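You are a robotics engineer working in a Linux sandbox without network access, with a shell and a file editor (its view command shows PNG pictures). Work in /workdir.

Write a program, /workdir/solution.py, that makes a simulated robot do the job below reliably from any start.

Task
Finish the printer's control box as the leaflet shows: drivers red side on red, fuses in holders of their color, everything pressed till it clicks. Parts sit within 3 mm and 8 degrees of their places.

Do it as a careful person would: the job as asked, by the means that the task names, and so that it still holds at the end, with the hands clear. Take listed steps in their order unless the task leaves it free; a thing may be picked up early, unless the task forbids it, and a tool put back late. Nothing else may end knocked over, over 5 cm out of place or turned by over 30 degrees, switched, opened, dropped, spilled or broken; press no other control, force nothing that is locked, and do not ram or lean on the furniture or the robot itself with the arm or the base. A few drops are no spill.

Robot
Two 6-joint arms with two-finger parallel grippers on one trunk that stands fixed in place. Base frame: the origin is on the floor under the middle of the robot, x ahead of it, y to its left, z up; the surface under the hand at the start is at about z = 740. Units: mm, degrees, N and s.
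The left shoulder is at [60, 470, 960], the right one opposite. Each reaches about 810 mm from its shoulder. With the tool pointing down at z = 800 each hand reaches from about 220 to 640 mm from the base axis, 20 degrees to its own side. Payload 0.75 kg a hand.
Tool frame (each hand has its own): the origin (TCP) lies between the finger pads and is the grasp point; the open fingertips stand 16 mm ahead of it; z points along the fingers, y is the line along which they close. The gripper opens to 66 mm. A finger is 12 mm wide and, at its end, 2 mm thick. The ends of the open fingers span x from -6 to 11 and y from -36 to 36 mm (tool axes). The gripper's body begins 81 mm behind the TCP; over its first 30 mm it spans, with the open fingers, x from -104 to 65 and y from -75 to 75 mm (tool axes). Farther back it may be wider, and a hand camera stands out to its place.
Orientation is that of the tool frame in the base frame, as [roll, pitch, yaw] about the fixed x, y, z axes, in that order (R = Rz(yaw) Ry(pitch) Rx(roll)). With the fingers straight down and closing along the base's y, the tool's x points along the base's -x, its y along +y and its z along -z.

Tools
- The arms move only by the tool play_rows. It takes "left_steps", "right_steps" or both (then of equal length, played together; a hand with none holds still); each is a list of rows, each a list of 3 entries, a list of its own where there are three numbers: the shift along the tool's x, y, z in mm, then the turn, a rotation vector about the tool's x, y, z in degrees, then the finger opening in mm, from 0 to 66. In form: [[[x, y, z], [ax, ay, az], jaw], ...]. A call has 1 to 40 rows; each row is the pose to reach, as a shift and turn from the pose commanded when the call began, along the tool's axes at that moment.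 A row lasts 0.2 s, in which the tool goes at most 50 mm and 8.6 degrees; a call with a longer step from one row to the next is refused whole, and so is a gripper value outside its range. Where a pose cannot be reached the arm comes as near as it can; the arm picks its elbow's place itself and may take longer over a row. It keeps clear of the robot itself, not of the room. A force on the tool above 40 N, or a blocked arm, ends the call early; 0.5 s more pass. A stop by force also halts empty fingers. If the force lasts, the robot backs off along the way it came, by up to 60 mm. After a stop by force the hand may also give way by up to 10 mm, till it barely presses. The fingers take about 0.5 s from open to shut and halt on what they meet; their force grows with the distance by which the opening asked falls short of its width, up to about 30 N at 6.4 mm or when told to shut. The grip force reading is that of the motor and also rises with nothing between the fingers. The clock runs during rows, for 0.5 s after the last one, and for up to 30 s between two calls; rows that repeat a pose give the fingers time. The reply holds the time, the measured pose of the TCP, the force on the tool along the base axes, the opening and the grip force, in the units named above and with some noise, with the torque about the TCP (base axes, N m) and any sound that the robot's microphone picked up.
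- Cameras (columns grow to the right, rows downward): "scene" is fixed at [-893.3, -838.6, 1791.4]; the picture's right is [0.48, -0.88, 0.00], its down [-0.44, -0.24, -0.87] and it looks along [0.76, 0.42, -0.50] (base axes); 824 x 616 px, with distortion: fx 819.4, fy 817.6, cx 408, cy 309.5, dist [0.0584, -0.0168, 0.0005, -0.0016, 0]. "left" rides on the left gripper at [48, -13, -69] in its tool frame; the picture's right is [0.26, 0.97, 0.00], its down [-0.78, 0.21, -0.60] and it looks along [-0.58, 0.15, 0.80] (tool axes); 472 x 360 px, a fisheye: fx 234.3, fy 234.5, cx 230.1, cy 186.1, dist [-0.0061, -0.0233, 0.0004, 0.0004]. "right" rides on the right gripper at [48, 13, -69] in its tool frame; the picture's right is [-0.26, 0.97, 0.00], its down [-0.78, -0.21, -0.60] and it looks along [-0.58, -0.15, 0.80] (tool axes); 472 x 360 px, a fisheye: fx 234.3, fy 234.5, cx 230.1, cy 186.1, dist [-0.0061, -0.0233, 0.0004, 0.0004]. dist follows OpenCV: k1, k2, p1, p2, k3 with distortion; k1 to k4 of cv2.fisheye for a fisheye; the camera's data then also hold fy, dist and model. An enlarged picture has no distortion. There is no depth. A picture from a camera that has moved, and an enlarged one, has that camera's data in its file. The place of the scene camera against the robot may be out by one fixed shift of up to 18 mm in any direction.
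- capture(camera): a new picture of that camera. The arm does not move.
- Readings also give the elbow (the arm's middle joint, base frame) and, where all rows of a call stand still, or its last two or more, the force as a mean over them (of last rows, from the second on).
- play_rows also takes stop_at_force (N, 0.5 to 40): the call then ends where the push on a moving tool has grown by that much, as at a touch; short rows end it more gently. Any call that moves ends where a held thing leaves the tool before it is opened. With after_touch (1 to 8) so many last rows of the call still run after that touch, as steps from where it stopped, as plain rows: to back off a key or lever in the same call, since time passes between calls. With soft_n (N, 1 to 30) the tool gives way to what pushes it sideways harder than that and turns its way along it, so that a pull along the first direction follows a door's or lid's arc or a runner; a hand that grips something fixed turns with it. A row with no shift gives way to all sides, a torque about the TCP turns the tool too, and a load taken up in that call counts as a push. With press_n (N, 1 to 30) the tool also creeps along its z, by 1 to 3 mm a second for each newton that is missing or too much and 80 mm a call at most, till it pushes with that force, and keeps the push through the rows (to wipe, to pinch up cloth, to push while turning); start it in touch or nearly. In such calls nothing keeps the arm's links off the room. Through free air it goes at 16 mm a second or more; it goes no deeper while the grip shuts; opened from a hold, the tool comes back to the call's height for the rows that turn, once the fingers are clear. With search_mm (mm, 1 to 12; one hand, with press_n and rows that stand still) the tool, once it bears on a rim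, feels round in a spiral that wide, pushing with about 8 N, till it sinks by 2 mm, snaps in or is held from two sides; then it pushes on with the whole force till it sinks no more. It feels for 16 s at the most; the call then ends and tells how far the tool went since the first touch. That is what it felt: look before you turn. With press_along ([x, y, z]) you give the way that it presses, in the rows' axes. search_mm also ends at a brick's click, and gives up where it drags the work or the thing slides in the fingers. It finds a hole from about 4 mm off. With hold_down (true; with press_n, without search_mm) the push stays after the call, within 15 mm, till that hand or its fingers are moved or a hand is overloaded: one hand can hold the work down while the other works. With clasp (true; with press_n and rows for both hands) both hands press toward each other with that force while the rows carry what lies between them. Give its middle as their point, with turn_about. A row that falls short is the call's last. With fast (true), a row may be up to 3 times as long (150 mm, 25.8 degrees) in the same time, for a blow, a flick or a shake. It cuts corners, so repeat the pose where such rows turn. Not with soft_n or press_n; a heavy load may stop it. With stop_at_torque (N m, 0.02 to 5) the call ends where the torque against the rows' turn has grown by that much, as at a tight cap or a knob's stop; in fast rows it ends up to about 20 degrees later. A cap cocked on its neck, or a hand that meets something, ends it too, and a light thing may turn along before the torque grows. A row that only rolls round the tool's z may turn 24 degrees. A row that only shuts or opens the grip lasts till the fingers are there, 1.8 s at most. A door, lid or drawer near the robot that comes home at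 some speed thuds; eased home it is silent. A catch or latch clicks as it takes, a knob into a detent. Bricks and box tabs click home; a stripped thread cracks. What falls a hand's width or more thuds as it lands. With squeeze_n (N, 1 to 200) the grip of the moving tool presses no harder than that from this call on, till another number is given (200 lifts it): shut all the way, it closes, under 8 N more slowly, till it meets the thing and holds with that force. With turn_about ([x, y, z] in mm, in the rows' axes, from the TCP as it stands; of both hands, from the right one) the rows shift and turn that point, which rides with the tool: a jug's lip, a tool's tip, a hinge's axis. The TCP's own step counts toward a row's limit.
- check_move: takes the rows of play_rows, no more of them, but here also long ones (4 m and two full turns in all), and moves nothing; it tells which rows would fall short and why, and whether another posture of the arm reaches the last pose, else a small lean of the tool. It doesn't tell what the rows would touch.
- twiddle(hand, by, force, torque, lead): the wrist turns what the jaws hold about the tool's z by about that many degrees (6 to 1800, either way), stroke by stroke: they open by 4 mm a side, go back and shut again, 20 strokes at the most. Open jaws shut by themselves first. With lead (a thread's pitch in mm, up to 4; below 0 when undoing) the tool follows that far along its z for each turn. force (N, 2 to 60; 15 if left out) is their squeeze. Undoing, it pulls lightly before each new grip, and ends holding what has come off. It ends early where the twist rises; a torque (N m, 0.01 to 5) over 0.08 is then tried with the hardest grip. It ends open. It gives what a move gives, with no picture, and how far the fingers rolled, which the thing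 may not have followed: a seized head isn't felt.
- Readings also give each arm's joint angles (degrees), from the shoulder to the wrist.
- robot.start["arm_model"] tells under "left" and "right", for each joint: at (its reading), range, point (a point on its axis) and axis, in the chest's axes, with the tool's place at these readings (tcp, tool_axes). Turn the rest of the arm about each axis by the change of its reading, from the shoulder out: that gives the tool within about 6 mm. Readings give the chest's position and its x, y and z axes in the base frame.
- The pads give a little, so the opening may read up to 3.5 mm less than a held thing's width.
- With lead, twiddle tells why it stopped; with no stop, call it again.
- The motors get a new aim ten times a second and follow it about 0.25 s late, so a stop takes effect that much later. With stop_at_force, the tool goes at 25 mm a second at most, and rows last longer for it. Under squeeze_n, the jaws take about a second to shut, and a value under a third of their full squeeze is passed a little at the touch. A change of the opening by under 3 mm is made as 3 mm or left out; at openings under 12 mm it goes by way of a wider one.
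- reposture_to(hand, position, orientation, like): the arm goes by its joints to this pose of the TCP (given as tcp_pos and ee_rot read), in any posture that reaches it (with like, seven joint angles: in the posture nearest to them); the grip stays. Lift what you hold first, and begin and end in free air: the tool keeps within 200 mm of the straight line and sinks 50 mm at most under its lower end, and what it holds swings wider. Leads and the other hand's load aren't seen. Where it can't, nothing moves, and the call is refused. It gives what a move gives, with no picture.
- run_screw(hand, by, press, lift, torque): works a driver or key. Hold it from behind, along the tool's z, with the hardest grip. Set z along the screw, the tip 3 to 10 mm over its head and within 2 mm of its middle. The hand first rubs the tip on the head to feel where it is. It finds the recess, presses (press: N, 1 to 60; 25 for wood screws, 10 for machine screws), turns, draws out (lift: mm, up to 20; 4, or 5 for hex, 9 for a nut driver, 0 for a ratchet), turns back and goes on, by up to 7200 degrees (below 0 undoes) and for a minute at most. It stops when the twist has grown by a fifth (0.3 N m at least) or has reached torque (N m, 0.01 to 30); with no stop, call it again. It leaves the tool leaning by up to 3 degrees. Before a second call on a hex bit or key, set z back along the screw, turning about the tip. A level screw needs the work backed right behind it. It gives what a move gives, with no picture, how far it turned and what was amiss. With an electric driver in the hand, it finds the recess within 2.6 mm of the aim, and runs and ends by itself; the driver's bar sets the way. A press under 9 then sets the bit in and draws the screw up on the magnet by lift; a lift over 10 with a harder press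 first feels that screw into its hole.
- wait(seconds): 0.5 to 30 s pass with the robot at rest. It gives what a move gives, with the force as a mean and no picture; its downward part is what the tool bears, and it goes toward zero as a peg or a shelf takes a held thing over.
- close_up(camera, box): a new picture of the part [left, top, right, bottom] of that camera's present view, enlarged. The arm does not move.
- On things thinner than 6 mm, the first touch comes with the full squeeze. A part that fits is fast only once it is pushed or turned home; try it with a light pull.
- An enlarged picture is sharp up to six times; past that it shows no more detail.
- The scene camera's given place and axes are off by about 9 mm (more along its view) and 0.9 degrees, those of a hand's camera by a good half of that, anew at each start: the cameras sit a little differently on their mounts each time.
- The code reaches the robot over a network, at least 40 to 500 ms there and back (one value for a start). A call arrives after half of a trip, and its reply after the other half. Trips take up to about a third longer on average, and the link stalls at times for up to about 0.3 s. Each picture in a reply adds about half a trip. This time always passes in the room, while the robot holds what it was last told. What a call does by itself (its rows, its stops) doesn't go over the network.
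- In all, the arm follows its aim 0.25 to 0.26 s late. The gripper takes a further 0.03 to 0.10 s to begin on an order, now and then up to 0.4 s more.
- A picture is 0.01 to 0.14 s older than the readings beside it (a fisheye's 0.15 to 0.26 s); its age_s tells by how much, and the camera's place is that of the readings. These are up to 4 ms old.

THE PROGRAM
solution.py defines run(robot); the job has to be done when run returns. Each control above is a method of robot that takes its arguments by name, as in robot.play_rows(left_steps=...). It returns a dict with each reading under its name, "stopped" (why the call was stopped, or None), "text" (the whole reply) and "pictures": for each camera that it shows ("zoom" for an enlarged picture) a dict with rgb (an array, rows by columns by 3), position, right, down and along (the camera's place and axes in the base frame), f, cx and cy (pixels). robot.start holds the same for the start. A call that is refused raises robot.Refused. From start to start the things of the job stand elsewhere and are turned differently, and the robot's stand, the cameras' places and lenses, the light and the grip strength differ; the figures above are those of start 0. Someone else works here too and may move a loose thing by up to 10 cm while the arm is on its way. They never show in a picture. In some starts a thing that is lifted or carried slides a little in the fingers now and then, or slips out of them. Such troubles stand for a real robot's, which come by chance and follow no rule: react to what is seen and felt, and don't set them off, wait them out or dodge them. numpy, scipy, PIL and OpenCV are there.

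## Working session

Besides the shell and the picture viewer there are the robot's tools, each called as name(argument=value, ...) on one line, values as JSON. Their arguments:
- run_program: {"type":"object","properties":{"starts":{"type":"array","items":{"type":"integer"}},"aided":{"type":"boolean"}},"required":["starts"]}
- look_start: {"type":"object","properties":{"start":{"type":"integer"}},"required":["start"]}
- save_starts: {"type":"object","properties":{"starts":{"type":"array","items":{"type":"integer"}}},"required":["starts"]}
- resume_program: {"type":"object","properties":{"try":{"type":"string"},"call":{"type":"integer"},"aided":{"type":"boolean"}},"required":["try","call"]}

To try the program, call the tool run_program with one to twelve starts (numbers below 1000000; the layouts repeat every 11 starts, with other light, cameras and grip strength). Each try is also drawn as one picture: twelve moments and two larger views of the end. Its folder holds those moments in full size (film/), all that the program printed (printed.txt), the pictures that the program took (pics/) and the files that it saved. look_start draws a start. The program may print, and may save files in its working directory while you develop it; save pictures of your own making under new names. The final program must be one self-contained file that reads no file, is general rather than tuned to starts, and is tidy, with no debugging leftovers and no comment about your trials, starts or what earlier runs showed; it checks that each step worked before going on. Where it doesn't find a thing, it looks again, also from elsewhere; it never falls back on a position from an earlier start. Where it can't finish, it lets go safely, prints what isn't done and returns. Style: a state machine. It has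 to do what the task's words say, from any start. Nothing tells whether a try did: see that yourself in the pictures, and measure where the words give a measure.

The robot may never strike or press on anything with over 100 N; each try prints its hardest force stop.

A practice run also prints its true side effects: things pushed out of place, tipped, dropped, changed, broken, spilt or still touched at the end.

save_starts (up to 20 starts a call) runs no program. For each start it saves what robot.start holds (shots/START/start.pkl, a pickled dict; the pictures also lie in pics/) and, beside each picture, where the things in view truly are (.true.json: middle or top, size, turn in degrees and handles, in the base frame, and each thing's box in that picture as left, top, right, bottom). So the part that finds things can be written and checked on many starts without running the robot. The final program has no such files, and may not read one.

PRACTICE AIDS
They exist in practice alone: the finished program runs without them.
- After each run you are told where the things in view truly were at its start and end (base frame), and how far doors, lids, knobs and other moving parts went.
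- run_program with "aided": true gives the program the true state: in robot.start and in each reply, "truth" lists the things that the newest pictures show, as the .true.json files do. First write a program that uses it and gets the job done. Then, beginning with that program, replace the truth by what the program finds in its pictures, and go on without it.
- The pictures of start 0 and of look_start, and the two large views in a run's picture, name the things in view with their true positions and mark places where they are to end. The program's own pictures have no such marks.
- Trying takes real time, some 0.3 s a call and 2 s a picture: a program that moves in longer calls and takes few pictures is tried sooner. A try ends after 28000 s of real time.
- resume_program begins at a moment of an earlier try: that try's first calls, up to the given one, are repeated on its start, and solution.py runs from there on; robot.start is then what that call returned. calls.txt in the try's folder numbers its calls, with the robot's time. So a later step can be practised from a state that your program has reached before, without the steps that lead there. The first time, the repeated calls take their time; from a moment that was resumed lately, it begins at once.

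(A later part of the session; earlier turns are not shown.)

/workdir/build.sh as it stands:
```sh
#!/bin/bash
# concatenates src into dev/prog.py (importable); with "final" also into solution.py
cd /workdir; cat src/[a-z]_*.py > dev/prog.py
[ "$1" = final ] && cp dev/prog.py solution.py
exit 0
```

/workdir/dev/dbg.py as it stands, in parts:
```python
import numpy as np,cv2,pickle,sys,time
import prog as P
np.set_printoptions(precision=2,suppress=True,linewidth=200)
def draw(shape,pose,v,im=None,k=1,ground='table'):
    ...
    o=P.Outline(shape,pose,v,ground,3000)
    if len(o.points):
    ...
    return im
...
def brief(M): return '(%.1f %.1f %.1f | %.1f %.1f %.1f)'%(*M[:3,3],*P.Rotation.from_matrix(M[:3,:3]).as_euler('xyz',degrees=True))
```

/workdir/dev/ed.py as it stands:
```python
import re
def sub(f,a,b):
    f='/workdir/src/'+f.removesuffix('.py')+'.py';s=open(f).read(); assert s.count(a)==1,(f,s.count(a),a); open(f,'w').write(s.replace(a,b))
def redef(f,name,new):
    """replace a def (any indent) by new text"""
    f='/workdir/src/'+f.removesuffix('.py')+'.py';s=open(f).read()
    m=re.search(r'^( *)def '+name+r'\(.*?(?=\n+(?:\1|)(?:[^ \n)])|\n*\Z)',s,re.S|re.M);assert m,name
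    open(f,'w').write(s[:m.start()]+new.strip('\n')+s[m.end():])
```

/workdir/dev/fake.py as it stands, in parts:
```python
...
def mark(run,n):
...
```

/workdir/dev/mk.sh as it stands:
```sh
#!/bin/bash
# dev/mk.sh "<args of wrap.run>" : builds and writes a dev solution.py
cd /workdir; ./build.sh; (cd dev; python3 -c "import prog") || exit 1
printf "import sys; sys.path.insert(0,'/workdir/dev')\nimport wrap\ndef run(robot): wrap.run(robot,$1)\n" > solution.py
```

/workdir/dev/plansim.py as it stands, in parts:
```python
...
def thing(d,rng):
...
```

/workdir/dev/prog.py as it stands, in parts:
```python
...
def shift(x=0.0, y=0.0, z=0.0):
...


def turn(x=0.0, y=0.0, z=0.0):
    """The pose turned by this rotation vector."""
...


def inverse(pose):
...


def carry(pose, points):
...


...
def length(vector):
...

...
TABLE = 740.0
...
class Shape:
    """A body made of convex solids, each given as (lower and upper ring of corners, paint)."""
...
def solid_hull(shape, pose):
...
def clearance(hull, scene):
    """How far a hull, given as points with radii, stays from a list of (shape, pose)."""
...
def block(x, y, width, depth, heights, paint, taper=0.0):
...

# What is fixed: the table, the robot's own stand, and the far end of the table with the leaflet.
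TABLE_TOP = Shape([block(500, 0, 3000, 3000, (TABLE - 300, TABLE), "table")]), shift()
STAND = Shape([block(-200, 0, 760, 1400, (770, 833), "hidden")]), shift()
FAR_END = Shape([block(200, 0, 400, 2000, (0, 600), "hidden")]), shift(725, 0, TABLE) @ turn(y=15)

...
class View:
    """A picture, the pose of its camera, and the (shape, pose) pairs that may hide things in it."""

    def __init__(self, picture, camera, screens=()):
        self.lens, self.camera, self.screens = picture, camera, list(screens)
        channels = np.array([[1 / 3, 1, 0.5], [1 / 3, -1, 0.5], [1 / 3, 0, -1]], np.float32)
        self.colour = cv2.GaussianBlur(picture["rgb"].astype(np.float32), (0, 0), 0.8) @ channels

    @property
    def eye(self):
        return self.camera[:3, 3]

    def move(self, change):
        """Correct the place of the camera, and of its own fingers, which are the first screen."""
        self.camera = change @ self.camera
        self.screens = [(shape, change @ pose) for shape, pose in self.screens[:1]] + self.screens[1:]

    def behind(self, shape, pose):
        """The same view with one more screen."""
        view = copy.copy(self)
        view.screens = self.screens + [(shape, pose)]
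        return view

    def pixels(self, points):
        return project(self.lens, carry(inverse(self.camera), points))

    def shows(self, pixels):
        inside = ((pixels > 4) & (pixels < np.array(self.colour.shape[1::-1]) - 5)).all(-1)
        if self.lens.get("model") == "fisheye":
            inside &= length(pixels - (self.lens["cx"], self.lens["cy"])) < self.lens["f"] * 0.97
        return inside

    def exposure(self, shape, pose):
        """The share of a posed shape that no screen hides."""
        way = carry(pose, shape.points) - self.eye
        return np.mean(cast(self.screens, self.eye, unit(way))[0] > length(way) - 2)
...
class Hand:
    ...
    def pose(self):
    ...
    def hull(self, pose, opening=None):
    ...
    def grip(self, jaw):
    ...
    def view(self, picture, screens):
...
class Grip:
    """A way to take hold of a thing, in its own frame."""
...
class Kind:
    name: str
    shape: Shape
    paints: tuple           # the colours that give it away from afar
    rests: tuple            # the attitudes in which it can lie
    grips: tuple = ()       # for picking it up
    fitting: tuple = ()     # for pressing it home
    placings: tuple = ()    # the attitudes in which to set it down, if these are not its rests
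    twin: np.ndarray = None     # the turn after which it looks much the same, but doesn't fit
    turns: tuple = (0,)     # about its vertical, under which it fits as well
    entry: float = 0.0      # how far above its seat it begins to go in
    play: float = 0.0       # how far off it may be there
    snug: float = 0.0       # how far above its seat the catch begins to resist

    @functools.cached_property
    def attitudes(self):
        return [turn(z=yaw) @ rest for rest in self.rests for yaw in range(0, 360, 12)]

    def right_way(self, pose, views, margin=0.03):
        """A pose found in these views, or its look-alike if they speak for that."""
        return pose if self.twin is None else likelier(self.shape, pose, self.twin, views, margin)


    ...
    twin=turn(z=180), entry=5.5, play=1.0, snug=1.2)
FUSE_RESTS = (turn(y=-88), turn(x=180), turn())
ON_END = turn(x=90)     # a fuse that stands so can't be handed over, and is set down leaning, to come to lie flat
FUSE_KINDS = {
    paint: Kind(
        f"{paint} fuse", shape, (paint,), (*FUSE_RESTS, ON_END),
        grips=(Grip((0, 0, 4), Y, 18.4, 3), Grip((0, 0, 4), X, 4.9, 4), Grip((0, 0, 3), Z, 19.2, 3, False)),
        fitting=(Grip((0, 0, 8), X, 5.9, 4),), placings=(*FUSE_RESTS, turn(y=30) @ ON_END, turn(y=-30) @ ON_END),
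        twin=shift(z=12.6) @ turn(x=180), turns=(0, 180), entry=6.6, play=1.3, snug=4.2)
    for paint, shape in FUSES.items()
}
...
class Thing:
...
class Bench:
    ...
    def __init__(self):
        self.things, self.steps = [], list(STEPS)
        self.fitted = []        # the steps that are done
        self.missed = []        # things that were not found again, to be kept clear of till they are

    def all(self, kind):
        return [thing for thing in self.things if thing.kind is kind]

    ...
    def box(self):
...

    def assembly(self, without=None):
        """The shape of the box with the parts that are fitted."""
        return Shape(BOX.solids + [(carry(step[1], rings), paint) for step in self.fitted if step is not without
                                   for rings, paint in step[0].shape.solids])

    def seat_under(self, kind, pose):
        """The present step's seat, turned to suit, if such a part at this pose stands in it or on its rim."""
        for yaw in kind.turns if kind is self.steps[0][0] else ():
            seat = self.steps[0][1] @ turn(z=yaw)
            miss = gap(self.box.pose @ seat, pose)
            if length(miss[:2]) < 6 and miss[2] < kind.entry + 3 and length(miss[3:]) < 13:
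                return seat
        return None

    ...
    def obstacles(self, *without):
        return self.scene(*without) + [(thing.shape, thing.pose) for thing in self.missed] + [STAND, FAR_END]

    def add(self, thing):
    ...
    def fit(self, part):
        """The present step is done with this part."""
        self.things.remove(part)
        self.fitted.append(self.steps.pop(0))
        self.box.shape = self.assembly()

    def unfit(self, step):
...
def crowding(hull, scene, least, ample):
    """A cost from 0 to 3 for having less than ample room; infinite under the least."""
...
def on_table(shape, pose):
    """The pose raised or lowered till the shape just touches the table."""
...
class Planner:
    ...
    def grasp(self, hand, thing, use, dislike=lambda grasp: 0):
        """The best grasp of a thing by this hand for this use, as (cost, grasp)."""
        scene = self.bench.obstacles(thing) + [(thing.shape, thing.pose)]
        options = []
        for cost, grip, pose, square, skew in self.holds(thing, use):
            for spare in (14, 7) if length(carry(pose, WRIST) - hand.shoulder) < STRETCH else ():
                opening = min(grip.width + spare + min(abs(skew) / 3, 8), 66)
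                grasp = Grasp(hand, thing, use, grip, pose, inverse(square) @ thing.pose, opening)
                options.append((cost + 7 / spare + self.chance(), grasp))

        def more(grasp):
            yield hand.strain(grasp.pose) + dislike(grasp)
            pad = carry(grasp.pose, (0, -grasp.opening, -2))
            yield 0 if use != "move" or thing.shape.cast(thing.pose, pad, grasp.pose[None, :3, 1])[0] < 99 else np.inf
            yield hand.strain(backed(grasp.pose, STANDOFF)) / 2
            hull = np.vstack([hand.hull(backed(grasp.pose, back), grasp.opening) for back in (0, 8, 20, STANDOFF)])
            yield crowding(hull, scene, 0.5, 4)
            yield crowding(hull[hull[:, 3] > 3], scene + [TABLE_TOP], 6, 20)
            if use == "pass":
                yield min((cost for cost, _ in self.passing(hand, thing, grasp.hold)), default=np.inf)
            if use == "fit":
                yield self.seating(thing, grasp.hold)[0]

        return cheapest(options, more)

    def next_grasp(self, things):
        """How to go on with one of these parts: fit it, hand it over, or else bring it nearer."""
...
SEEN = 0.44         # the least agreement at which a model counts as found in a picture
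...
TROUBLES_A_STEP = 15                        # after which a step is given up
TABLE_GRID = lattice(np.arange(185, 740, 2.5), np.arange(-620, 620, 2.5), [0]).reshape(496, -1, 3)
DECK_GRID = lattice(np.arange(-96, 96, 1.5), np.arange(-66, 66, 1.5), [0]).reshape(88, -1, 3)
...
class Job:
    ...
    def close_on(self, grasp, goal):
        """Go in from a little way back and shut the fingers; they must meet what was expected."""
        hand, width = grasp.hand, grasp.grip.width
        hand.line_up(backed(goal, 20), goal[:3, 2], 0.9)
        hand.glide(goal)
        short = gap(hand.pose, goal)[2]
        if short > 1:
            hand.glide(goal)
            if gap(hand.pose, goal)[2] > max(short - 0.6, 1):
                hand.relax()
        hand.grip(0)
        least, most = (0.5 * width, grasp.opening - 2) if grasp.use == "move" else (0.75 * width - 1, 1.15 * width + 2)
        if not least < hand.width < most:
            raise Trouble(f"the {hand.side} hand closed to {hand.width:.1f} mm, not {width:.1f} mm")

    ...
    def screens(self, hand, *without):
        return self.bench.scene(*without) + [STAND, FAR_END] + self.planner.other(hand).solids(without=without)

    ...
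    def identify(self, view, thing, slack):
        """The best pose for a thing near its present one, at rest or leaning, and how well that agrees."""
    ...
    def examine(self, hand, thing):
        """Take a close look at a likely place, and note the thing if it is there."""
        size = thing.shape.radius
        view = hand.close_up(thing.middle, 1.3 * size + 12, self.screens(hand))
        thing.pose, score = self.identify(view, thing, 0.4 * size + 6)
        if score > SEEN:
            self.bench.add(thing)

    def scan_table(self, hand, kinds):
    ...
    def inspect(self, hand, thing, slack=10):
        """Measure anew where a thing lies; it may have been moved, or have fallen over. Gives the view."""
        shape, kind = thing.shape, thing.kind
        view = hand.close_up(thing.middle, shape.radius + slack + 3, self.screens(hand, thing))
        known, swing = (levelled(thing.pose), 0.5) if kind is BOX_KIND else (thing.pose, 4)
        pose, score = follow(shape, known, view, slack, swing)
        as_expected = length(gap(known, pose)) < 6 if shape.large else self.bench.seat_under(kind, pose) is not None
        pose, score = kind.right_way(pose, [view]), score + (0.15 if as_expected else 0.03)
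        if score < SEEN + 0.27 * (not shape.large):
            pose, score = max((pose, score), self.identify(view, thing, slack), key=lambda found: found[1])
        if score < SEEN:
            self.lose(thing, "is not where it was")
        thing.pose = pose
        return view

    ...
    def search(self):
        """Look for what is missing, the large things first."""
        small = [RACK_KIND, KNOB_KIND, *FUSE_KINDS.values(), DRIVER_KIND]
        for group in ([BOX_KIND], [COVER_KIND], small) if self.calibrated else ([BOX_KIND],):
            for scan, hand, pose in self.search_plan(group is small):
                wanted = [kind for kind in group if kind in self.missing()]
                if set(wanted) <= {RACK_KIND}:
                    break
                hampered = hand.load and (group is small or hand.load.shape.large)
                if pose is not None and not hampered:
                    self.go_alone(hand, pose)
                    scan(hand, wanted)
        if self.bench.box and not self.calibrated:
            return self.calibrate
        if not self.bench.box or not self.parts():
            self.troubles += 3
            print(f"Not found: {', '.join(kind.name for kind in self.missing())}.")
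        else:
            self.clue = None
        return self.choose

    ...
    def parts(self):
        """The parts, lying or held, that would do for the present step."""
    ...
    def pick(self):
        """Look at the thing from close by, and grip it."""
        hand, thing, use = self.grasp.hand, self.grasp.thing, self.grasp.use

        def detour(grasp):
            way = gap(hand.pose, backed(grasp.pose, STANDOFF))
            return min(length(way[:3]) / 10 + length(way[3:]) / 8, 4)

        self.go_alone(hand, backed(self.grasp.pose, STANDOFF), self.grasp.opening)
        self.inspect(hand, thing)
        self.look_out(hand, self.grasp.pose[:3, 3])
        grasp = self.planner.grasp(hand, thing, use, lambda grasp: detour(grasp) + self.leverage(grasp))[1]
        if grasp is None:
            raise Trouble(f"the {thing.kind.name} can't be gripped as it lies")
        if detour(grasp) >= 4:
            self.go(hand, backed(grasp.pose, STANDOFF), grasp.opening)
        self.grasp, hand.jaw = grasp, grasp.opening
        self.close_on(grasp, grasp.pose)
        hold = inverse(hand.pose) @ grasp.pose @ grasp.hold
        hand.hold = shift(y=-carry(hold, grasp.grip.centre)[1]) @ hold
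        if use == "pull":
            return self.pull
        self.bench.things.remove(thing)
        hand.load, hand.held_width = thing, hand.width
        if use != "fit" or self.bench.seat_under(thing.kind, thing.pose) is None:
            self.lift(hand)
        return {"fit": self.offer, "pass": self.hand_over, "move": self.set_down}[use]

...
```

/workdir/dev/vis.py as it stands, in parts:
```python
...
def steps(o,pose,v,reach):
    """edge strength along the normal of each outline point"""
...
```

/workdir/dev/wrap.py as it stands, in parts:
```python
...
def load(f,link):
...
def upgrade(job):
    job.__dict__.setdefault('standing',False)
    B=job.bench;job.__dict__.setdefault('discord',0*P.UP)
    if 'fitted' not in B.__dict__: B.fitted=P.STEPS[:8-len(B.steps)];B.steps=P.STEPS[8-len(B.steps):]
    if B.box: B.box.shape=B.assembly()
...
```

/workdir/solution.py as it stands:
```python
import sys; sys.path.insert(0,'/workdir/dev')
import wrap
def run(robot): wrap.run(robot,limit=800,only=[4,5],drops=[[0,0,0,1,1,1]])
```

```bash
cd /workdir; cp -r src src_044; cd dev; python3 - <<'E'
from ed import *
# 1 seat_under guard
sub('e_bench',"""        for yaw in kind.turns if kind is self.steps[0][0] else ():
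            seat""","""        due = self.box and self.steps and kind is self.steps[0][0]
        for yaw in kind.turns if due else ():
            seat""")
# far end
sub('b_shapes',"""# What is fixed: the table, the robot's own stand, and the far end of the table with the leaflet.
""","""# What is fixed: the table, the robot's own stand, and the far end of the table with the leaflet.
FREE_DEPTH, FULL_DEPTH = 725, 800   # how far out the table is surely free, and how far things may lie
""")
sub('b_shapes',"""FAR_END = Shape([block(200, 0, 400, 2000, (0, 600), "hidden")]), shift(725, 0, TABLE) @ turn(y=15)""",
"""FAR_END = Shape([block(200, 0, 400, 2000, (0, 600), "hidden")])""")
sub('e_bench',"""till they are

""","""till they are
        self.depth = FREE_DEPTH     # how far out to look and to reach

""")
sub('e_bench',"""    def assembly(self, without=None):""",'''    @property
    def fixtures(self):
        return [STAND, (FAR_END, shift(self.depth, 0, TABLE) @ turn(y=15))]

    def bears(self, shape, pose):
        """Whether a small part at this pose lies on the box."""
        if shape.large or not self.box:
            return False
        x, y, z = carry(inverse(self.box.pose) @ pose, shape.middle)
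        return abs(x) < 93 and abs(y) < 63 and z > self.deck - 6

    def surfaced(self, shape, pose, eye):
        """A part that seems sunk into the box is truly nearer to the eye. Gives its pose there."""
        if not self.bears(shape, pose):
            return pose
        sunk = self.box.pose[2, 3] + self.deck - carry(pose, shape.corners)[:, 2].min()
        back = eye - carry(pose, shape.middle)
        return shift(*back * np.clip(sunk, 0, 5) / back[2]) @ pose

    def assembly(self, without=None):''')
sub('e_bench',"for thing in self.missed] + [STAND, FAR_END]","for thing in self.missed] + self.fixtures")
sub('e_bench',"""        self.fitted.append(self.steps.pop(0))
        self.box.shape = self.assembly()
""","""        self.fitted.append(self.steps.pop(0))
        self.box.shape, self.depth = self.assembly(), FREE_DEPTH
""")
sub('g_job',"self.bench.scene(*without) + [STAND, FAR_END] + self","self.bench.scene(*without) + self.bench.fixtures + self")
sub('g_job',"np.arange(185, 740, 2.5)","np.arange(185, FULL_DEPTH, 2.5)")
sub('g_job',"""            self.troubles += 3
""","""            self.troubles += 3
            self.bench.depth = FULL_DEPTH
""")
# placings
sub('e_bench','''FUSE_RESTS = (turn(y=-88), turn(x=180), turn())
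ON_END = turn(x=90)     # a fuse that stands so can't be handed over, and is set down leaning, to come to lie flat
''','''FLAT_FUSE, STANDING_FUSE = turn(y=-88), (turn(x=180), turn(), turn(x=90))
''')
sub('e_bench','''(*FUSE_RESTS, ON_END),
''','''(FLAT_FUSE, *STANDING_FUSE),
''')
sub('e_bench','''        fitting=(Grip((0, 0, 8), X, 5.9, 4),), placings=(*FUSE_RESTS, turn(y=30) @ ON_END, turn(y=-30) @ ON_END),
''','''        fitting=(Grip((0, 0, 8), X, 5.9, 4),),
        placings=(FLAT_FUSE, *(turn(y=lean) @ rest for rest in STANDING_FUSE for lean in (-35, 35))),
''')
sub('e_bench',"# the attitudes in which to set it down, if these are not its rests","# how to set it down so that it comes to lie well, if not just at rest")
# closing sweep
sub('f_plan',"""        scene = self.bench.obstacles(thing) + [(thing.shape, thing.pose)]
        options = []""","""        others = self.bench.obstacles(thing)
        scene, options = others + [(thing.shape, thing.pose)], []""")
sub('f_plan',"""            if use == "pass":
                yield min(""","""            hull = np.vstack([hand.hull(grasp.pose, gape) for gape in np.linspace(grasp.grip.width, grasp.opening, 5)])
            yield crowding(hull[hull[:, 3] < 1], others, -0.3, 1.5)
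            if use == "pass":
                yield min(""")
sub('g_job',"""        least, most = (0.5 * width, grasp.opening - 2) if grasp.use == "move" else (0.75 * width - 1, 1.15 * width + 2)
        if not least < hand.width < most:""","""        if not (0.5 if grasp.use == "move" else 0.75) * width - 1 < hand.width < width + 2:""")
# surfacing
sub('g_job',"""        thing.pose, score = self.identify(view, thing, 0.4 * size + 6)
        if score > SEEN:
""","""        pose, score = self.identify(view, thing, 0.4 * size + 6)
        if score > SEEN:
            thing.pose = self.bench.surfaced(thing.shape, pose, view.eye)
""")
sub('g_job',"""        thing.pose = pose
        return view""","""        thing.pose = self.bench.surfaced(shape, pose, view.eye)
        return view""")
sub('g_job',"""        self.inspect(hand, thing)
        self.look_out""","""        if self.bench.bears(thing.shape, thing.pose):
            self.inspect(hand, self.bench.box)
        self.inspect(hand, thing)
        self.look_out""")
E
cd ..; ./build.sh; awk 'length>120' dev/prog.py; sed -n 1,80p dev/plansim.py
```

```text
"""offline: whole job with perfect perception and kinematic arms; finds planning gaps. usage: plansim.py layouts seeds moved"""
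import sys,io,pickle,time,glob,os
from fake import *
LAY=pickle.load(open('../data/layouts.pkl','rb'))
def thing(d,rng):
    n=d['name'];y=d['yaw']+rng.normal(0,1.5)
    k,R={'control box':(P.BOX_KIND,P.turn(z=y)),'box cover':(P.COVER_KIND,P.turn(z=y)),'menu knob':(P.KNOB_KIND,P.turn(z=y)),
     'stepper driver':(P.DRIVER_KIND,P.turn(z=y+180)@P.turn(y=-103.6)),'red fuse':(P.FUSE_KINDS['red'],P.turn(z=y)@P.turn(y=-88)),
     'yellow fuse':(P.FUSE_KINDS['yellow'],P.turn(z=y)@P.turn(y=-88))}.get(n,(P.RACK_KIND,P.turn(z=y)) if 'rack' in n else (None,None))
    if k is None: return None
    X=P.shift(*d['centre'][:2]+rng.normal(0,.7,2))@R@P.shift(*-k.shape.middle);X=P.shift(z=740-P.carry(X,k.shape.corners)[:,2].min())@X
    return P.Thing(k,X,k.shape)
def jolt(job,t,rng):
    for _ in range(50):
        a=rng.uniform(0,6.3);X=P.shift(*rng.uniform(30,100)*np.array([np.cos(a),np.sin(a)]))@t.pose;m=P.carry(X,t.shape.middle)
        X=P.shift(*m)@P.turn(z=rng.uniform(-25,25))@P.shift(*-m)@X
        h=P.solid_hull(t.shape,X)*(1,1,0,0)+(0,0,743,0)
        if P.clearance(h,job.bench.scene(t)+[P.FAR_END])>12 and h[:,0].min()>215 and P.length(m[:2])<=max(P.length(t.middle[:2])+20,620): t.pose=X;return
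def run(lay,seed,moved=0,verbose=False):
    rng=np.random.default_rng(seed*11+lay);r='036_start%d'%(33+(lay+seed)%11)
    n=int([l for l in open('../runs/%s/log.txt'%r) if l.startswith('PLAN')][0].split()[1][1:])
    job,st,L=mark(r,n);new=P.Job.__new__(P.Job);ref=P.Hand.play
    class R: start=L.latest
    job.grasp=job.slide=None;B=job.bench=job.planner.bench=P.Bench();job.planner.random=np.random.default_rng(seed)
    for k,v in dict(pops=0,visits=0).items(): job.__dict__.setdefault(k,v)
    for h in job.hands: h.play([h.joints(h.home)],66)
    for d in LAY[lay]:
        t=thing(d,rng)
        if t: B.things.append(t)
    ALL=list(B.things);done=[];ops=[];J=P.Job;ev=[]
    def close_on(j,g,goal):
        h=g.hand;h.play([h.joints(goal)],0);L.latest[h.side+'_grip_width']=g.grip.width-.8;ops.append(g.opening-g.grip.width) if sys._getframe(1).f_code.co_name=='hand_over' else 0
    J.close_on=close_on;J.measure_hold=lambda j,h:None
    def inspect(j,h,t,slack=10):
        if sys._getframe(1).f_code.co_name=='pick' and t.kind is not P.BOX_KIND and rng.random()<moved:
            jolt(j,t,rng);ev.append('~');j.clue=t.middle;j.bench.miss(t);raise P.Trouble('moved')
    J.inspect=inspect
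    def search(j):
        for t in ALL:
            if t not in B.things and t not in done and t not in [h.load for h in j.hands]: B.add(t)
        j.clue=None;return j.choose
    J.search=search;P.Hand.close_up=lambda *a,**k:None;P.follow=lambda sh,pose,*a,**k:(pose,1.)
    def align(j):
        f=j.planner.fitter;f.play([f.joints(B.box.pose@j.seat@P.inverse(f.hold))]);done.append(f.load);L.clicked=True;return j.release
    J.align=align;J.measure_seating=lambda j,p:np.zeros(6);P.Hand.settle=lambda h:None
    state=job.choose;k=0;t0=time.time();out=sys.stdout;hs=[]
    while state and k<220:
        sys.stdout=b=io.StringIO();was=state;k+=1;n0=len(L.moves)
        try: state=job.advance(state)
        finally: sys.stdout=out
        if b.getvalue() and 'moved' not in b.getvalue(): ev.append('!'+b.getvalue().strip())
        if was.__name__=='plan' and state.__name__=='pick':
            g=job.grasp;e='%s%s:%s'%(g.hand.side[0],g.use,g.thing.kind.name[:3]);ev.append(e)
            if verbose: print(e,brief(g.pose),'tilt %.0f'%np.degrees(np.arccos(-g.pose[2,2].clip(-1,1))),'skew %.0f'%P.length(P.gap(g.thing.pose,g.pose@g.hold)[3:]),g.grip.width,job.slide)
        if was.__name__=='hand_over' and state.__name__=='offer':
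            h=job.planner.helper;hs.append((job.planner.fitter.pose[2,3]-740,sum(len(m[2]) for m in L.moves[n0:] if m[0] is h)))
    left=len(B.steps)+len(job.skipped);ev=[e for i,e in enumerate(ev) if not i or e!=ev[i-1] or e[0]!='!']
    print('L%d s%d left %d moves %d t%.0f H%s'%(lay,seed,left,sum('move' in e for e in ev),time.time()-t0,(np.r_[np.mean(hs,0),min(ops),np.mean(ops)].round().astype(int)) if hs else ''),' '.join(e for e in ev if 'pass' not in e and 'fit' not in e)[:330],flush=True)
    return job
if __name__=='__main__':
    for lay in eval(sys.argv[1]):
        for s in eval(sys.argv[2]): run(lay,s,float(sys.argv[3]),len(sys.argv)>4)
```

```bash
cd /workdir/dev; sed -i 's/job.bench.scene(t)+\[P.FAR_END\]/job.bench.scene(t)+job.bench.fixtures[1:]/' plansim.py; sed -i "s/    B=job.bench;job.__dict__.setdefault('discord',0\*P.UP)/    B=job.bench;job.__dict__.setdefault('discord',0*P.UP);B.__dict__.setdefault('depth',725)/" wrap.py; export OMP_NUM_THREADS=1; (timeout 560 python3 plansim.py "range(0,6)" "[0]" 0.1 > /tmp/p1.txt 2>&1 &) ; timeout 560 python3 plansim.py "range(6,11)" "[0]" 0.1 > /tmp/p2.txt 2>&1; sleep 20; cat /tmp/p1.txt /tmp/p2.txt
```

```text
Traceback (most recent call last):
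  File "/workdir/dev/plansim.py", line 62, in <module>
    for s in eval(sys.argv[2]): run(lay,s,float(sys.argv[3]),len(sys.argv)>4)
                                ~~~^^^^^^^^^^^^^^^^^^^^^^^^^^^^^^^^^^^^^^^^^^
  File "/workdir/dev/plansim.py", line 49, in run
    try: state=job.advance(state)
               ~~~~~~~~~~~^^^^^^^
  File "/workdir/dev/prog.py", line 1466, in advance
    return state()
  File "/workdir/dev/prog.py", line 1865, in pick
    self.look_out(hand, self.grasp.pose[:3, 3])
    ~~~~~~~~~~~~~^^^^^^^^^^^^^^^^^^^^^^^^^^^^^^
  File "/workdir/dev/wrap.py", line 137, in look_out
    try: _lo(j,hand,point)
         ~~~^^^^^^^^^^^^^^
  File "/workdir/dev/prog.py", line 1641, in look_out
    evidence = hand.overview(self.screens(hand) + load).evidence(NEAR_GRID + point * (1, 1, 0))
               ~~~~~~~~~~~~~^^^^^^^^^^^^^^^^^^^^^^^^^^^
  File "/workdir/dev/prog.py", line 849, in overview
    return self.view(self.link.call("capture", camera=self.side)["pictures"][self.side], screens)
                     ~~~~~~~~~~~~~~^^^^^^^^^^^^^^^^^^^^^^^^^^^^^
  File "/workdir/dev/fake.py", line 8, in call
    if n in('close_up','capture'): raise Stop
                                   ^^^^^^^^^^
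fake.Stop
Traceback (most recent call last):
  File "/workdir/dev/plansim.py", line 62, in <module>
    for s in eval(sys.argv[2]): run(lay,s,float(sys.argv[3]),len(sys.argv)>4)
                                ~~~^^^^^^^^^^^^^^^^^^^^^^^^^^^^^^^^^^^^^^^^^^
  File "/workdir/dev/plansim.py", line 49, in run
    try: state=job.advance(state)
               ~~~~~~~~~~~^^^^^^^
  File "/workdir/dev/prog.py", line 1466, in advance
    return state()
  File "/workdir/dev/prog.py", line 1865, in pick
    self.look_out(hand, self.grasp.pose[:3, 3])
    ~~~~~~~~~~~~~^^^^^^^^^^^^^^^^^^^^^^^^^^^^^^
  File "/workdir/dev/wrap.py", line 137, in look_out
    try: _lo(j,hand,point)
         ~~~^^^^^^^^^^^^^^
  File "/workdir/dev/prog.py", line 1641, in look_out
    evidence = hand.overview(self.screens(hand) + load).evidence(NEAR_GRID + point * (1, 1, 0))
               ~~~~~~~~~~~~~^^^^^^^^^^^^^^^^^^^^^^^^^^^
  File "/workdir/dev/prog.py", line 849, in overview
    return self.view(self.link.call("capture", camera=self.side)["pictures"][self.side], screens)
                     ~~~~~~~~~~~~~~^^^^^^^^^^^^^^^^^^^^^^^^^^^^^
  File "/workdir/dev/fake.py", line 8, in call
    if n in('close_up','capture'): raise Stop
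                                   ^^^^^^^^^^
fake.Stop
```

```bash
cd /workdir/dev; sed -i 's/J.close_on=close_on;/J.close_on=close_on;J.look_out=lambda *a:None;J.lift=lambda j,h:h.draw(35*P.UP);/' plansim.py; export OMP_NUM_THREADS=1; (timeout 540 python3 plansim.py "range(0,6)" "[0]" 0.1 > /tmp/p1.txt 2>&1 &) ; timeout 540 python3 plansim.py "range(6,11)" "[0]" 0.1 > /tmp/p2.txt 2>&1; sleep 30; cat /tmp/p1.txt /tmp/p2.txt | tail -40
```

```text
L0 s0 left 0 moves 3 t17 H[64 31 16 16] rmove:kno rmove:dri rmove:dri rpull:box
L1 s0 left 0 moves 5 t22 H[77 26 16 16] rpull:box lmove:dri rmove:red ~ rmove:red lmove:kno lmove:kno
L2 s0 left 0 moves 1 t13 H[70 26 16 16] rmove:dri rpull:box
L3 s0 left 0 moves 3 t19 H[78 18 16 16] rmove:dri rmove:kno rpull:box rmove:red
L4 s0 left 0 moves 2 t16 H[57 29 16 16] rmove:kno rmove:cov rpull:box
L5 s0 left 0 moves 1 t14 H[57 30 16 16] rmove:cov rpull:box ~
L6 s0 left 3 moves 25 t73 H[81 25 16 16] lmove:red lmove:red lmove:red lmove:red lmove:red lmove:red lmove:red ~ lmove:red lmove:red ~ lmove:red lmove:red lmove:red lmove:red ~ lmove:red lmove:red lmove:red lmove:red lmove:red lmove:red lmove:red lmove:red lmove:red lmove:red lmove:red lmove:red
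L7 s0 left 0 moves 10 t22 H[69 27 16 16] lmove:dri lpull:box ~ lmove:dri ~ lmove:dri lmove:dri lmove:red ~ lmove:red lmove:yel ~ lmove:yel rmove:cov rmove:kno
L8 s0 left 0 moves 3 t18 H[66 28 16 16] rmove:kno rmove:cov rpull:box ~ ~ lmove:red
L9 s0 left 0 moves 2 t13 H[60 31 16 16] rmove:cov rpull:box ~ ~ rmove:kno
L10 s0 left 0 moves 1 t12 H[62 29 16 16] rmove:kno rpull:box
```

```bash
cd /workdir/dev; python3 - <<'E'
from ed import *
redef('f_plan','placing','''
    def placing(self, hand):
        """The load's pose on the table: the usual one, unless the hand is much more upright in another."""
        kind, shape, options = hand.load.kind, hand.load.shape, []
        for (rank, attitude), yaw in itertools.product(enumerate(kind.placings or kind.rests), kind.turns):
            lying = on_table(shape, attitude @ turn(z=yaw) @ shift(*-shape.middle))
            pose = lying @ inverse(hand.hold)
            hull = hand.hull(pose, hand.width + 14)
            room = (hull[:, 2] - hull[:, 3])[hull[:, 3] > 3].min() - TABLE
            options.append((pose[2, 2] + max(1 - room / 8, 0) + 0.4 * (rank > 0), lying))
        return min(options, key=lambda option: option[0])[1]
''')
E
cd ..; ./build.sh; cd dev; export OMP_NUM_THREADS=1; (timeout 540 python3 plansim.py "range(0,6)" "[1,2]" 0.1 > /tmp/p1.txt 2>&1 &) ; timeout 540 python3 plansim.py "range(6,11)" "[0,1,2]" 0.1 > /tmp/p2.txt 2>&1; cat /tmp/p1.txt /tmp/p2.txt | tail -40
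```

```text
L0 s1 left 0 moves 4 t19 H[70 29 16 16] rmove:kno rmove:dri rmove:dri ~ rmove:dri rpull:box ~ ~ ~ ~ ~
L0 s2 left 0 moves 3 t20 H[73 28 16 16] rmove:kno rmove:dri rmove:dri rpull:box ~
L1 s1 left 0 moves 3 t18 H[79 28 16 16] rpull:box lmove:dri rmove:red ~ lmove:kno
L1 s2 left 0 moves 3 t18 H[80 28 16 16] rpull:box lmove:dri rmove:red lmove:kno
L2 s1 left 0 moves 1 t16 H[66 26 16 16] rmove:dri rpull:box ~
L2 s2 left 0 moves 1 t14 H[90 25 16 16] rmove:dri rpull:box
L3 s1 left 0 moves 3 t19 H[67 19 16 16] rmove:dri rmove:kno rpull:box rmove:red
L3 s2 left 0 moves 3 t19 H[70 22 16 16] rmove:kno rmove:dri rpull:box ~ ~ rmove:red ~ ~
L4 s1 left 0 moves 2 t17 H[74 29 16 16] rmove:kno rmove:cov rpull:box ~ ~
L4 s2 left 0 moves 2 t17 H[61 29 16 16] rmove:kno rmove:cov rpull:box ~ ~
L5 s1 left 0 moves 1 t13 H[64 32 16 16] rmove:cov rpull:box
L5 s2 left 0 moves 1 t15 H[67 34 16 16] rmove:cov rpull:box ~ ~
L6 s0 left 0 moves 2 t12 H[81 24 16 16] lmove:red rmove:cov
L6 s1 left 0 moves 2 t12 H[87 23 16 16] lmove:red rmove:cov
L6 s2 left 0 moves 2 t14 H[87 25 16 16] ~ lmove:red rmove:cov
L7 s0 left 0 moves 10 t26 H[69 27 16 16] lmove:dri lpull:box ~ lmove:dri ~ lmove:dri lmove:dri lmove:red ~ lmove:red lmove:yel ~ lmove:yel rmove:cov rmove:kno
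L7 s1 left 0 moves 9 t23 H[59 28 16 16] lmove:dri lpull:box lmove:dri lmove:dri lmove:red lmove:yel rmove:cov ~ rmove:cov ~ rmove:cov rmove:kno
L7 s2 left 0 moves 9 t22 H[63 22 16 16] lmove:dri lpull:box lmove:dri ~ lmove:dri lmove:dri lmove:red lmove:yel rmove:cov rmove:kno ~ rmove:kno
L8 s0 left 0 moves 3 t19 H[66 28 16 16] rmove:kno rmove:cov rpull:box ~ ~ lmove:red
L8 s1 left 0 moves 3 t19 H[72 26 16 16] rmove:kno rmove:cov rpull:box lmove:red
L8 s2 left 0 moves 3 t20 H[68 26 16 16] rmove:kno rmove:cov rpull:box lmove:red
L9 s0 left 0 moves 2 t14 H[60 31 16 16] rmove:cov rpull:box ~ ~ rmove:kno
L9 s1 left 0 moves 1 t12 H[63 26 16 16] rmove:kno rpull:box
L9 s2 left 0 moves 2 t13 H[59 29 16 16] rmove:cov rpull:box ~ rmove:kno ~
L10 s0 left 0 moves 1 t13 H[62 29 16 16] rmove:kno rpull:box
L10 s1 left 0 moves 1 t14 H[64 30 16 16] rmove:kno rpull:box
L10 s2 left 0 moves 2 t16 H[64 28 16 16] rmove:kno ~ rmove:kno rpull:box ~
```

```bash
cd /workdir/dev; cat fake.py; for s in 90 92 93 100; do echo "== $s"; n=$(grep -n "can't be got at" ../runs/044_start$s/log.txt | head -1 | cut -d: -f1); sed -n "$((n-7)),$((n))p" ../runs/044_start$s/log.txt | cut -c1-150; grep TRUE ../runs/044_start$s/log.txt | head -$n | tail -1;  done
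```

```text
"""offline: load a mark with a kinematic-only link"""
import wrap,prog as P,numpy as np,dbg
from dbg import brief
class Stop(Exception): pass
class Fake:
    def __init__(s): s.clicked=s.popped=False;s.moves=[]
    def call(s,n,**a):
        if n in('close_up','capture'): raise Stop
        return dict(stopped=None,text='')
def mark(run,n):
    L=Fake();job,st,k,L.latest=wrap.load('/workdir/runs/%s/marks/%d.pkl'%(run,n),L)
    wrap.upgrade(job)
    def play(h,path,jaw=None,rest=0):
        h.jaw=h.jaw if jaw is None else jaw
        L.moves.append((h,h.angles,list(path)))
        if len(path):
            h.aim=path[-1];X=h.forward(h.aim)@P.inverse(P.TIP)
            L.latest[h.side+'_tcp_pos']=X[:3,3];L.latest[h.side+'_ee_rot']=P.Rotation.from_matrix(X[:3,:3]).as_euler('xyz',degrees=True)
        if not h.load: L.latest[h.side+'_grip_width']=h.jaw
    P.Hand.play=play
    return job,st,L
wrap.log=lambda *a:None
== 90
RECOVER c130 t339 real719
CHOOSE c131 t340 real722
SEARCH c131 t340 real722
   #37 c134 inspect BOX+ 0.79 (429.3 -31.3 740.3 | 0.0 -0.3 -102.9)
   #38 c135 identify FUSEr 0.78 (406.8 -54.7 786.7 | -42.0 -89.4 118.8)
CHOOSE c135 t350 real747
PLAN c135 t350 real747
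!! plan: the red fuse can't be got at
   TRUE yellow fuse [ 432. -106.  842.] yaw -102.0 tilt 2
== 92
RECOVER c93 t238 real475
CHOOSE c94 t240 real477
SEARCH c94 t240 real477
   #25 c97 inspect BOX+ 0.77 (391.9 -145.3 740.3 | 0.1 0.3 -3.8)
   #26 c98 identify FUSEr 0.86 (442.1 -158.5 787.0 | -7.4 -89.6 31.2)
CHOOSE c98 t250 real503
PLAN c98 t250 real503
!! plan: the red fuse can't be got at
   TRUE box cover [ 437. -313.  768.] yaw -95.0 tilt 0
== 93
RECOVER c192 t450 real956
CHOOSE c193 t452 real958
SEARCH c193 t452 real958
   #48 c196 inspect BOX+ 0.81 (395.7 152.5 740.6 | 0.2 -0.1 -98.6)
   #49 c197 identify FUSEr 0.84 (367.3 108.9 785.9 | 13.5 -88.1 -129.4)
CHOOSE c197 t460 real980
PLAN c197 t460 real980
!! plan: the red fuse can't be got at
   TRUE yellow fuse [637.  12. 743.] yaw -42.0 tilt 88
== 100
RECOVER c502 t1452 real2336
CHOOSE c503 t1454 real2338
SEARCH c503 t1454 real2338
   #124 c506 inspect BOX+ 0.74 (395.7 -30.4 740.0 | 0.1 -0.0 88.6)
   #125 c507 identify FUSEy 0.83 (399.4 20.5 785.9 | -2.2 -86.6 -83.9)
CHOOSE c507 t1466 real2353
PLAN c507 t1466 real2353
!! plan: the yellow fuse can't be got at
   TRUE yellow fuse [397.  24. 789.] yaw 94.0 tilt 88
```

```bash
cd /workdir/dev; cat > t1.py <<'E'
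from fake import *
for s,n in ((90,135),(92,98),(93,197),(100,507)):
    job,st,L=mark('044_start%d'%s,n);B=job.bench;p=job.parts()[0]
    h=min(job.hands,key=lambda h:P.length(h.pose[:3,3]-p.middle));eye=(h.pose@h.camera)[:3,3]
    p.pose=B.surfaced(p.shape,p.pose,eye)
    print(s,st,'in box',brief(P.inverse(B.box.pose)@p.pose),[k.name for k,_ in B.fitted])
    g=job.planner.next_grasp([p])
    print('   ',g and (g.hand.side,g.use,g.grip.width,g.opening,brief(P.inverse(B.box.pose)@g.pose)))
E
OMP_NUM_THREADS=1 python3 t1.py
```

```text
Traceback (most recent call last):
  File "/workdir/dev/t1.py", line 3, in <module>
    job,st,L=mark('044_start%d'%s,n);B=job.bench;p=job.parts()[0]
                                                   ~~~~~~~~~~~^^^
IndexError: list index out of range
```

```bash
cd /workdir/dev; grep -n "def brief" -A3 dbg.py; cat > t1.py <<'E'
from fake import *
def mk(v):
    X=np.eye(4);X[:3,3]=v[:3];X[:3,:3]=P.Rotation.from_euler('xyz',v[3:],degrees=True).as_matrix();return X
for s,n,c,v in ((90,135,'red',(406.8,-54.7,786.7,-42.0,-89.4,118.8)),(92,98,'red',(442.1,-158.5,787.0,-7.4,-89.6,31.2)),(93,197,'red',(367.3,108.9,785.9,13.5,-88.1,-129.4)),(100,507,'yellow',(399.4,20.5,785.9,-2.2,-86.6,-83.9))):
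    job,st,L=mark('044_start%d'%s,n);B=job.bench;k=P.FUSE_KINDS[c];p=P.Thing(k,mk(v),k.shape);B.add(p)
    h=min(job.hands,key=lambda h:P.length(h.pose[:3,3]-p.middle));eye=(h.pose@h.camera)[:3,3]
    p.pose=B.surfaced(p.shape,p.pose,eye)
    print(s,st,'in box',(P.inverse(B.box.pose)@p.pose@np.r_[p.shape.middle,1]).round(1),brief(P.inverse(B.box.pose)@p.pose),[k.name for k,_ in B.fitted],'room %.1f'%P.clearance(P.solid_hull(p.shape,p.pose),B.scene(p)))
    g=job.planner.next_grasp([p])
    print('   ',g and (g.hand.side,g.use,g.grip.width,g.opening,brief(P.inverse(B.box.pose)@g.pose)))
E
OMP_NUM_THREADS=1 python3 t1.py
```

```text
16:def brief(M): return '(%.1f %.1f %.1f | %.1f %.1f %.1f)'%(*M[:3,3],*P.Rotation.from_matrix(M[:3,:3]).as_euler('xyz',degrees=True))
90 recover in box [ 32.3 -17.2  49.8   1. ] (29.3 -17.1 49.8 | -66.7 -89.6 -113.6) [] room -0.2
    ('left', 'pass', 18.4, 36.4, '(34.5 -16.9 50.9 | 179.5 23.7 -168.4)')
92 recover in box [ 46.8 -11.7  50.2   1. ] (49.5 -10.3 50.2 | -60.8 -89.7 88.3) [] room 0.2
    ('right', 'move', 19.2, 33.2, '(47.0 -12.0 50.0 | 179.9 -8.2 -62.4)')
93 recover in box [ 43.5 -21.3  49.8   1. ] (46.4 -22.2 49.7 | 7.4 -88.1 -24.7) [] room 0.0
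    ('right', 'pass', 18.4, 32.4, '(41.4 -20.7 51.1 | -179.7 24.1 -17.2)')
100 recover in box [51.7 -1.8 49.6  1. ] (48.7 -2.1 49.4 | -0.5 -86.7 -174.2) ['red fuse'] room -0.0
    ('left', 'move', 19.2, 26.2, '(51.9 -1.8 49.5 | 176.7 0.1 95.3)')
```

```bash
cd /workdir
dev/mk.sh "limit=800,only=[4,5,0,1,2,3,6,7],drops=[[0,0,0,1,1,1]],stop=lambda j,s: len(j.bench.fitted)+len(j.skipped)>=2"; cat solution.py
```

```text
import sys; sys.path.insert(0,'/workdir/dev')
import wrap
def run(robot): wrap.run(robot,limit=800,only=[4,5,0,1,2,3,6,7],drops=[[0,0,0,1,1,1]],stop=lambda j,s: len(j.bench.fitted)+len(j.skipped)>=2)
```

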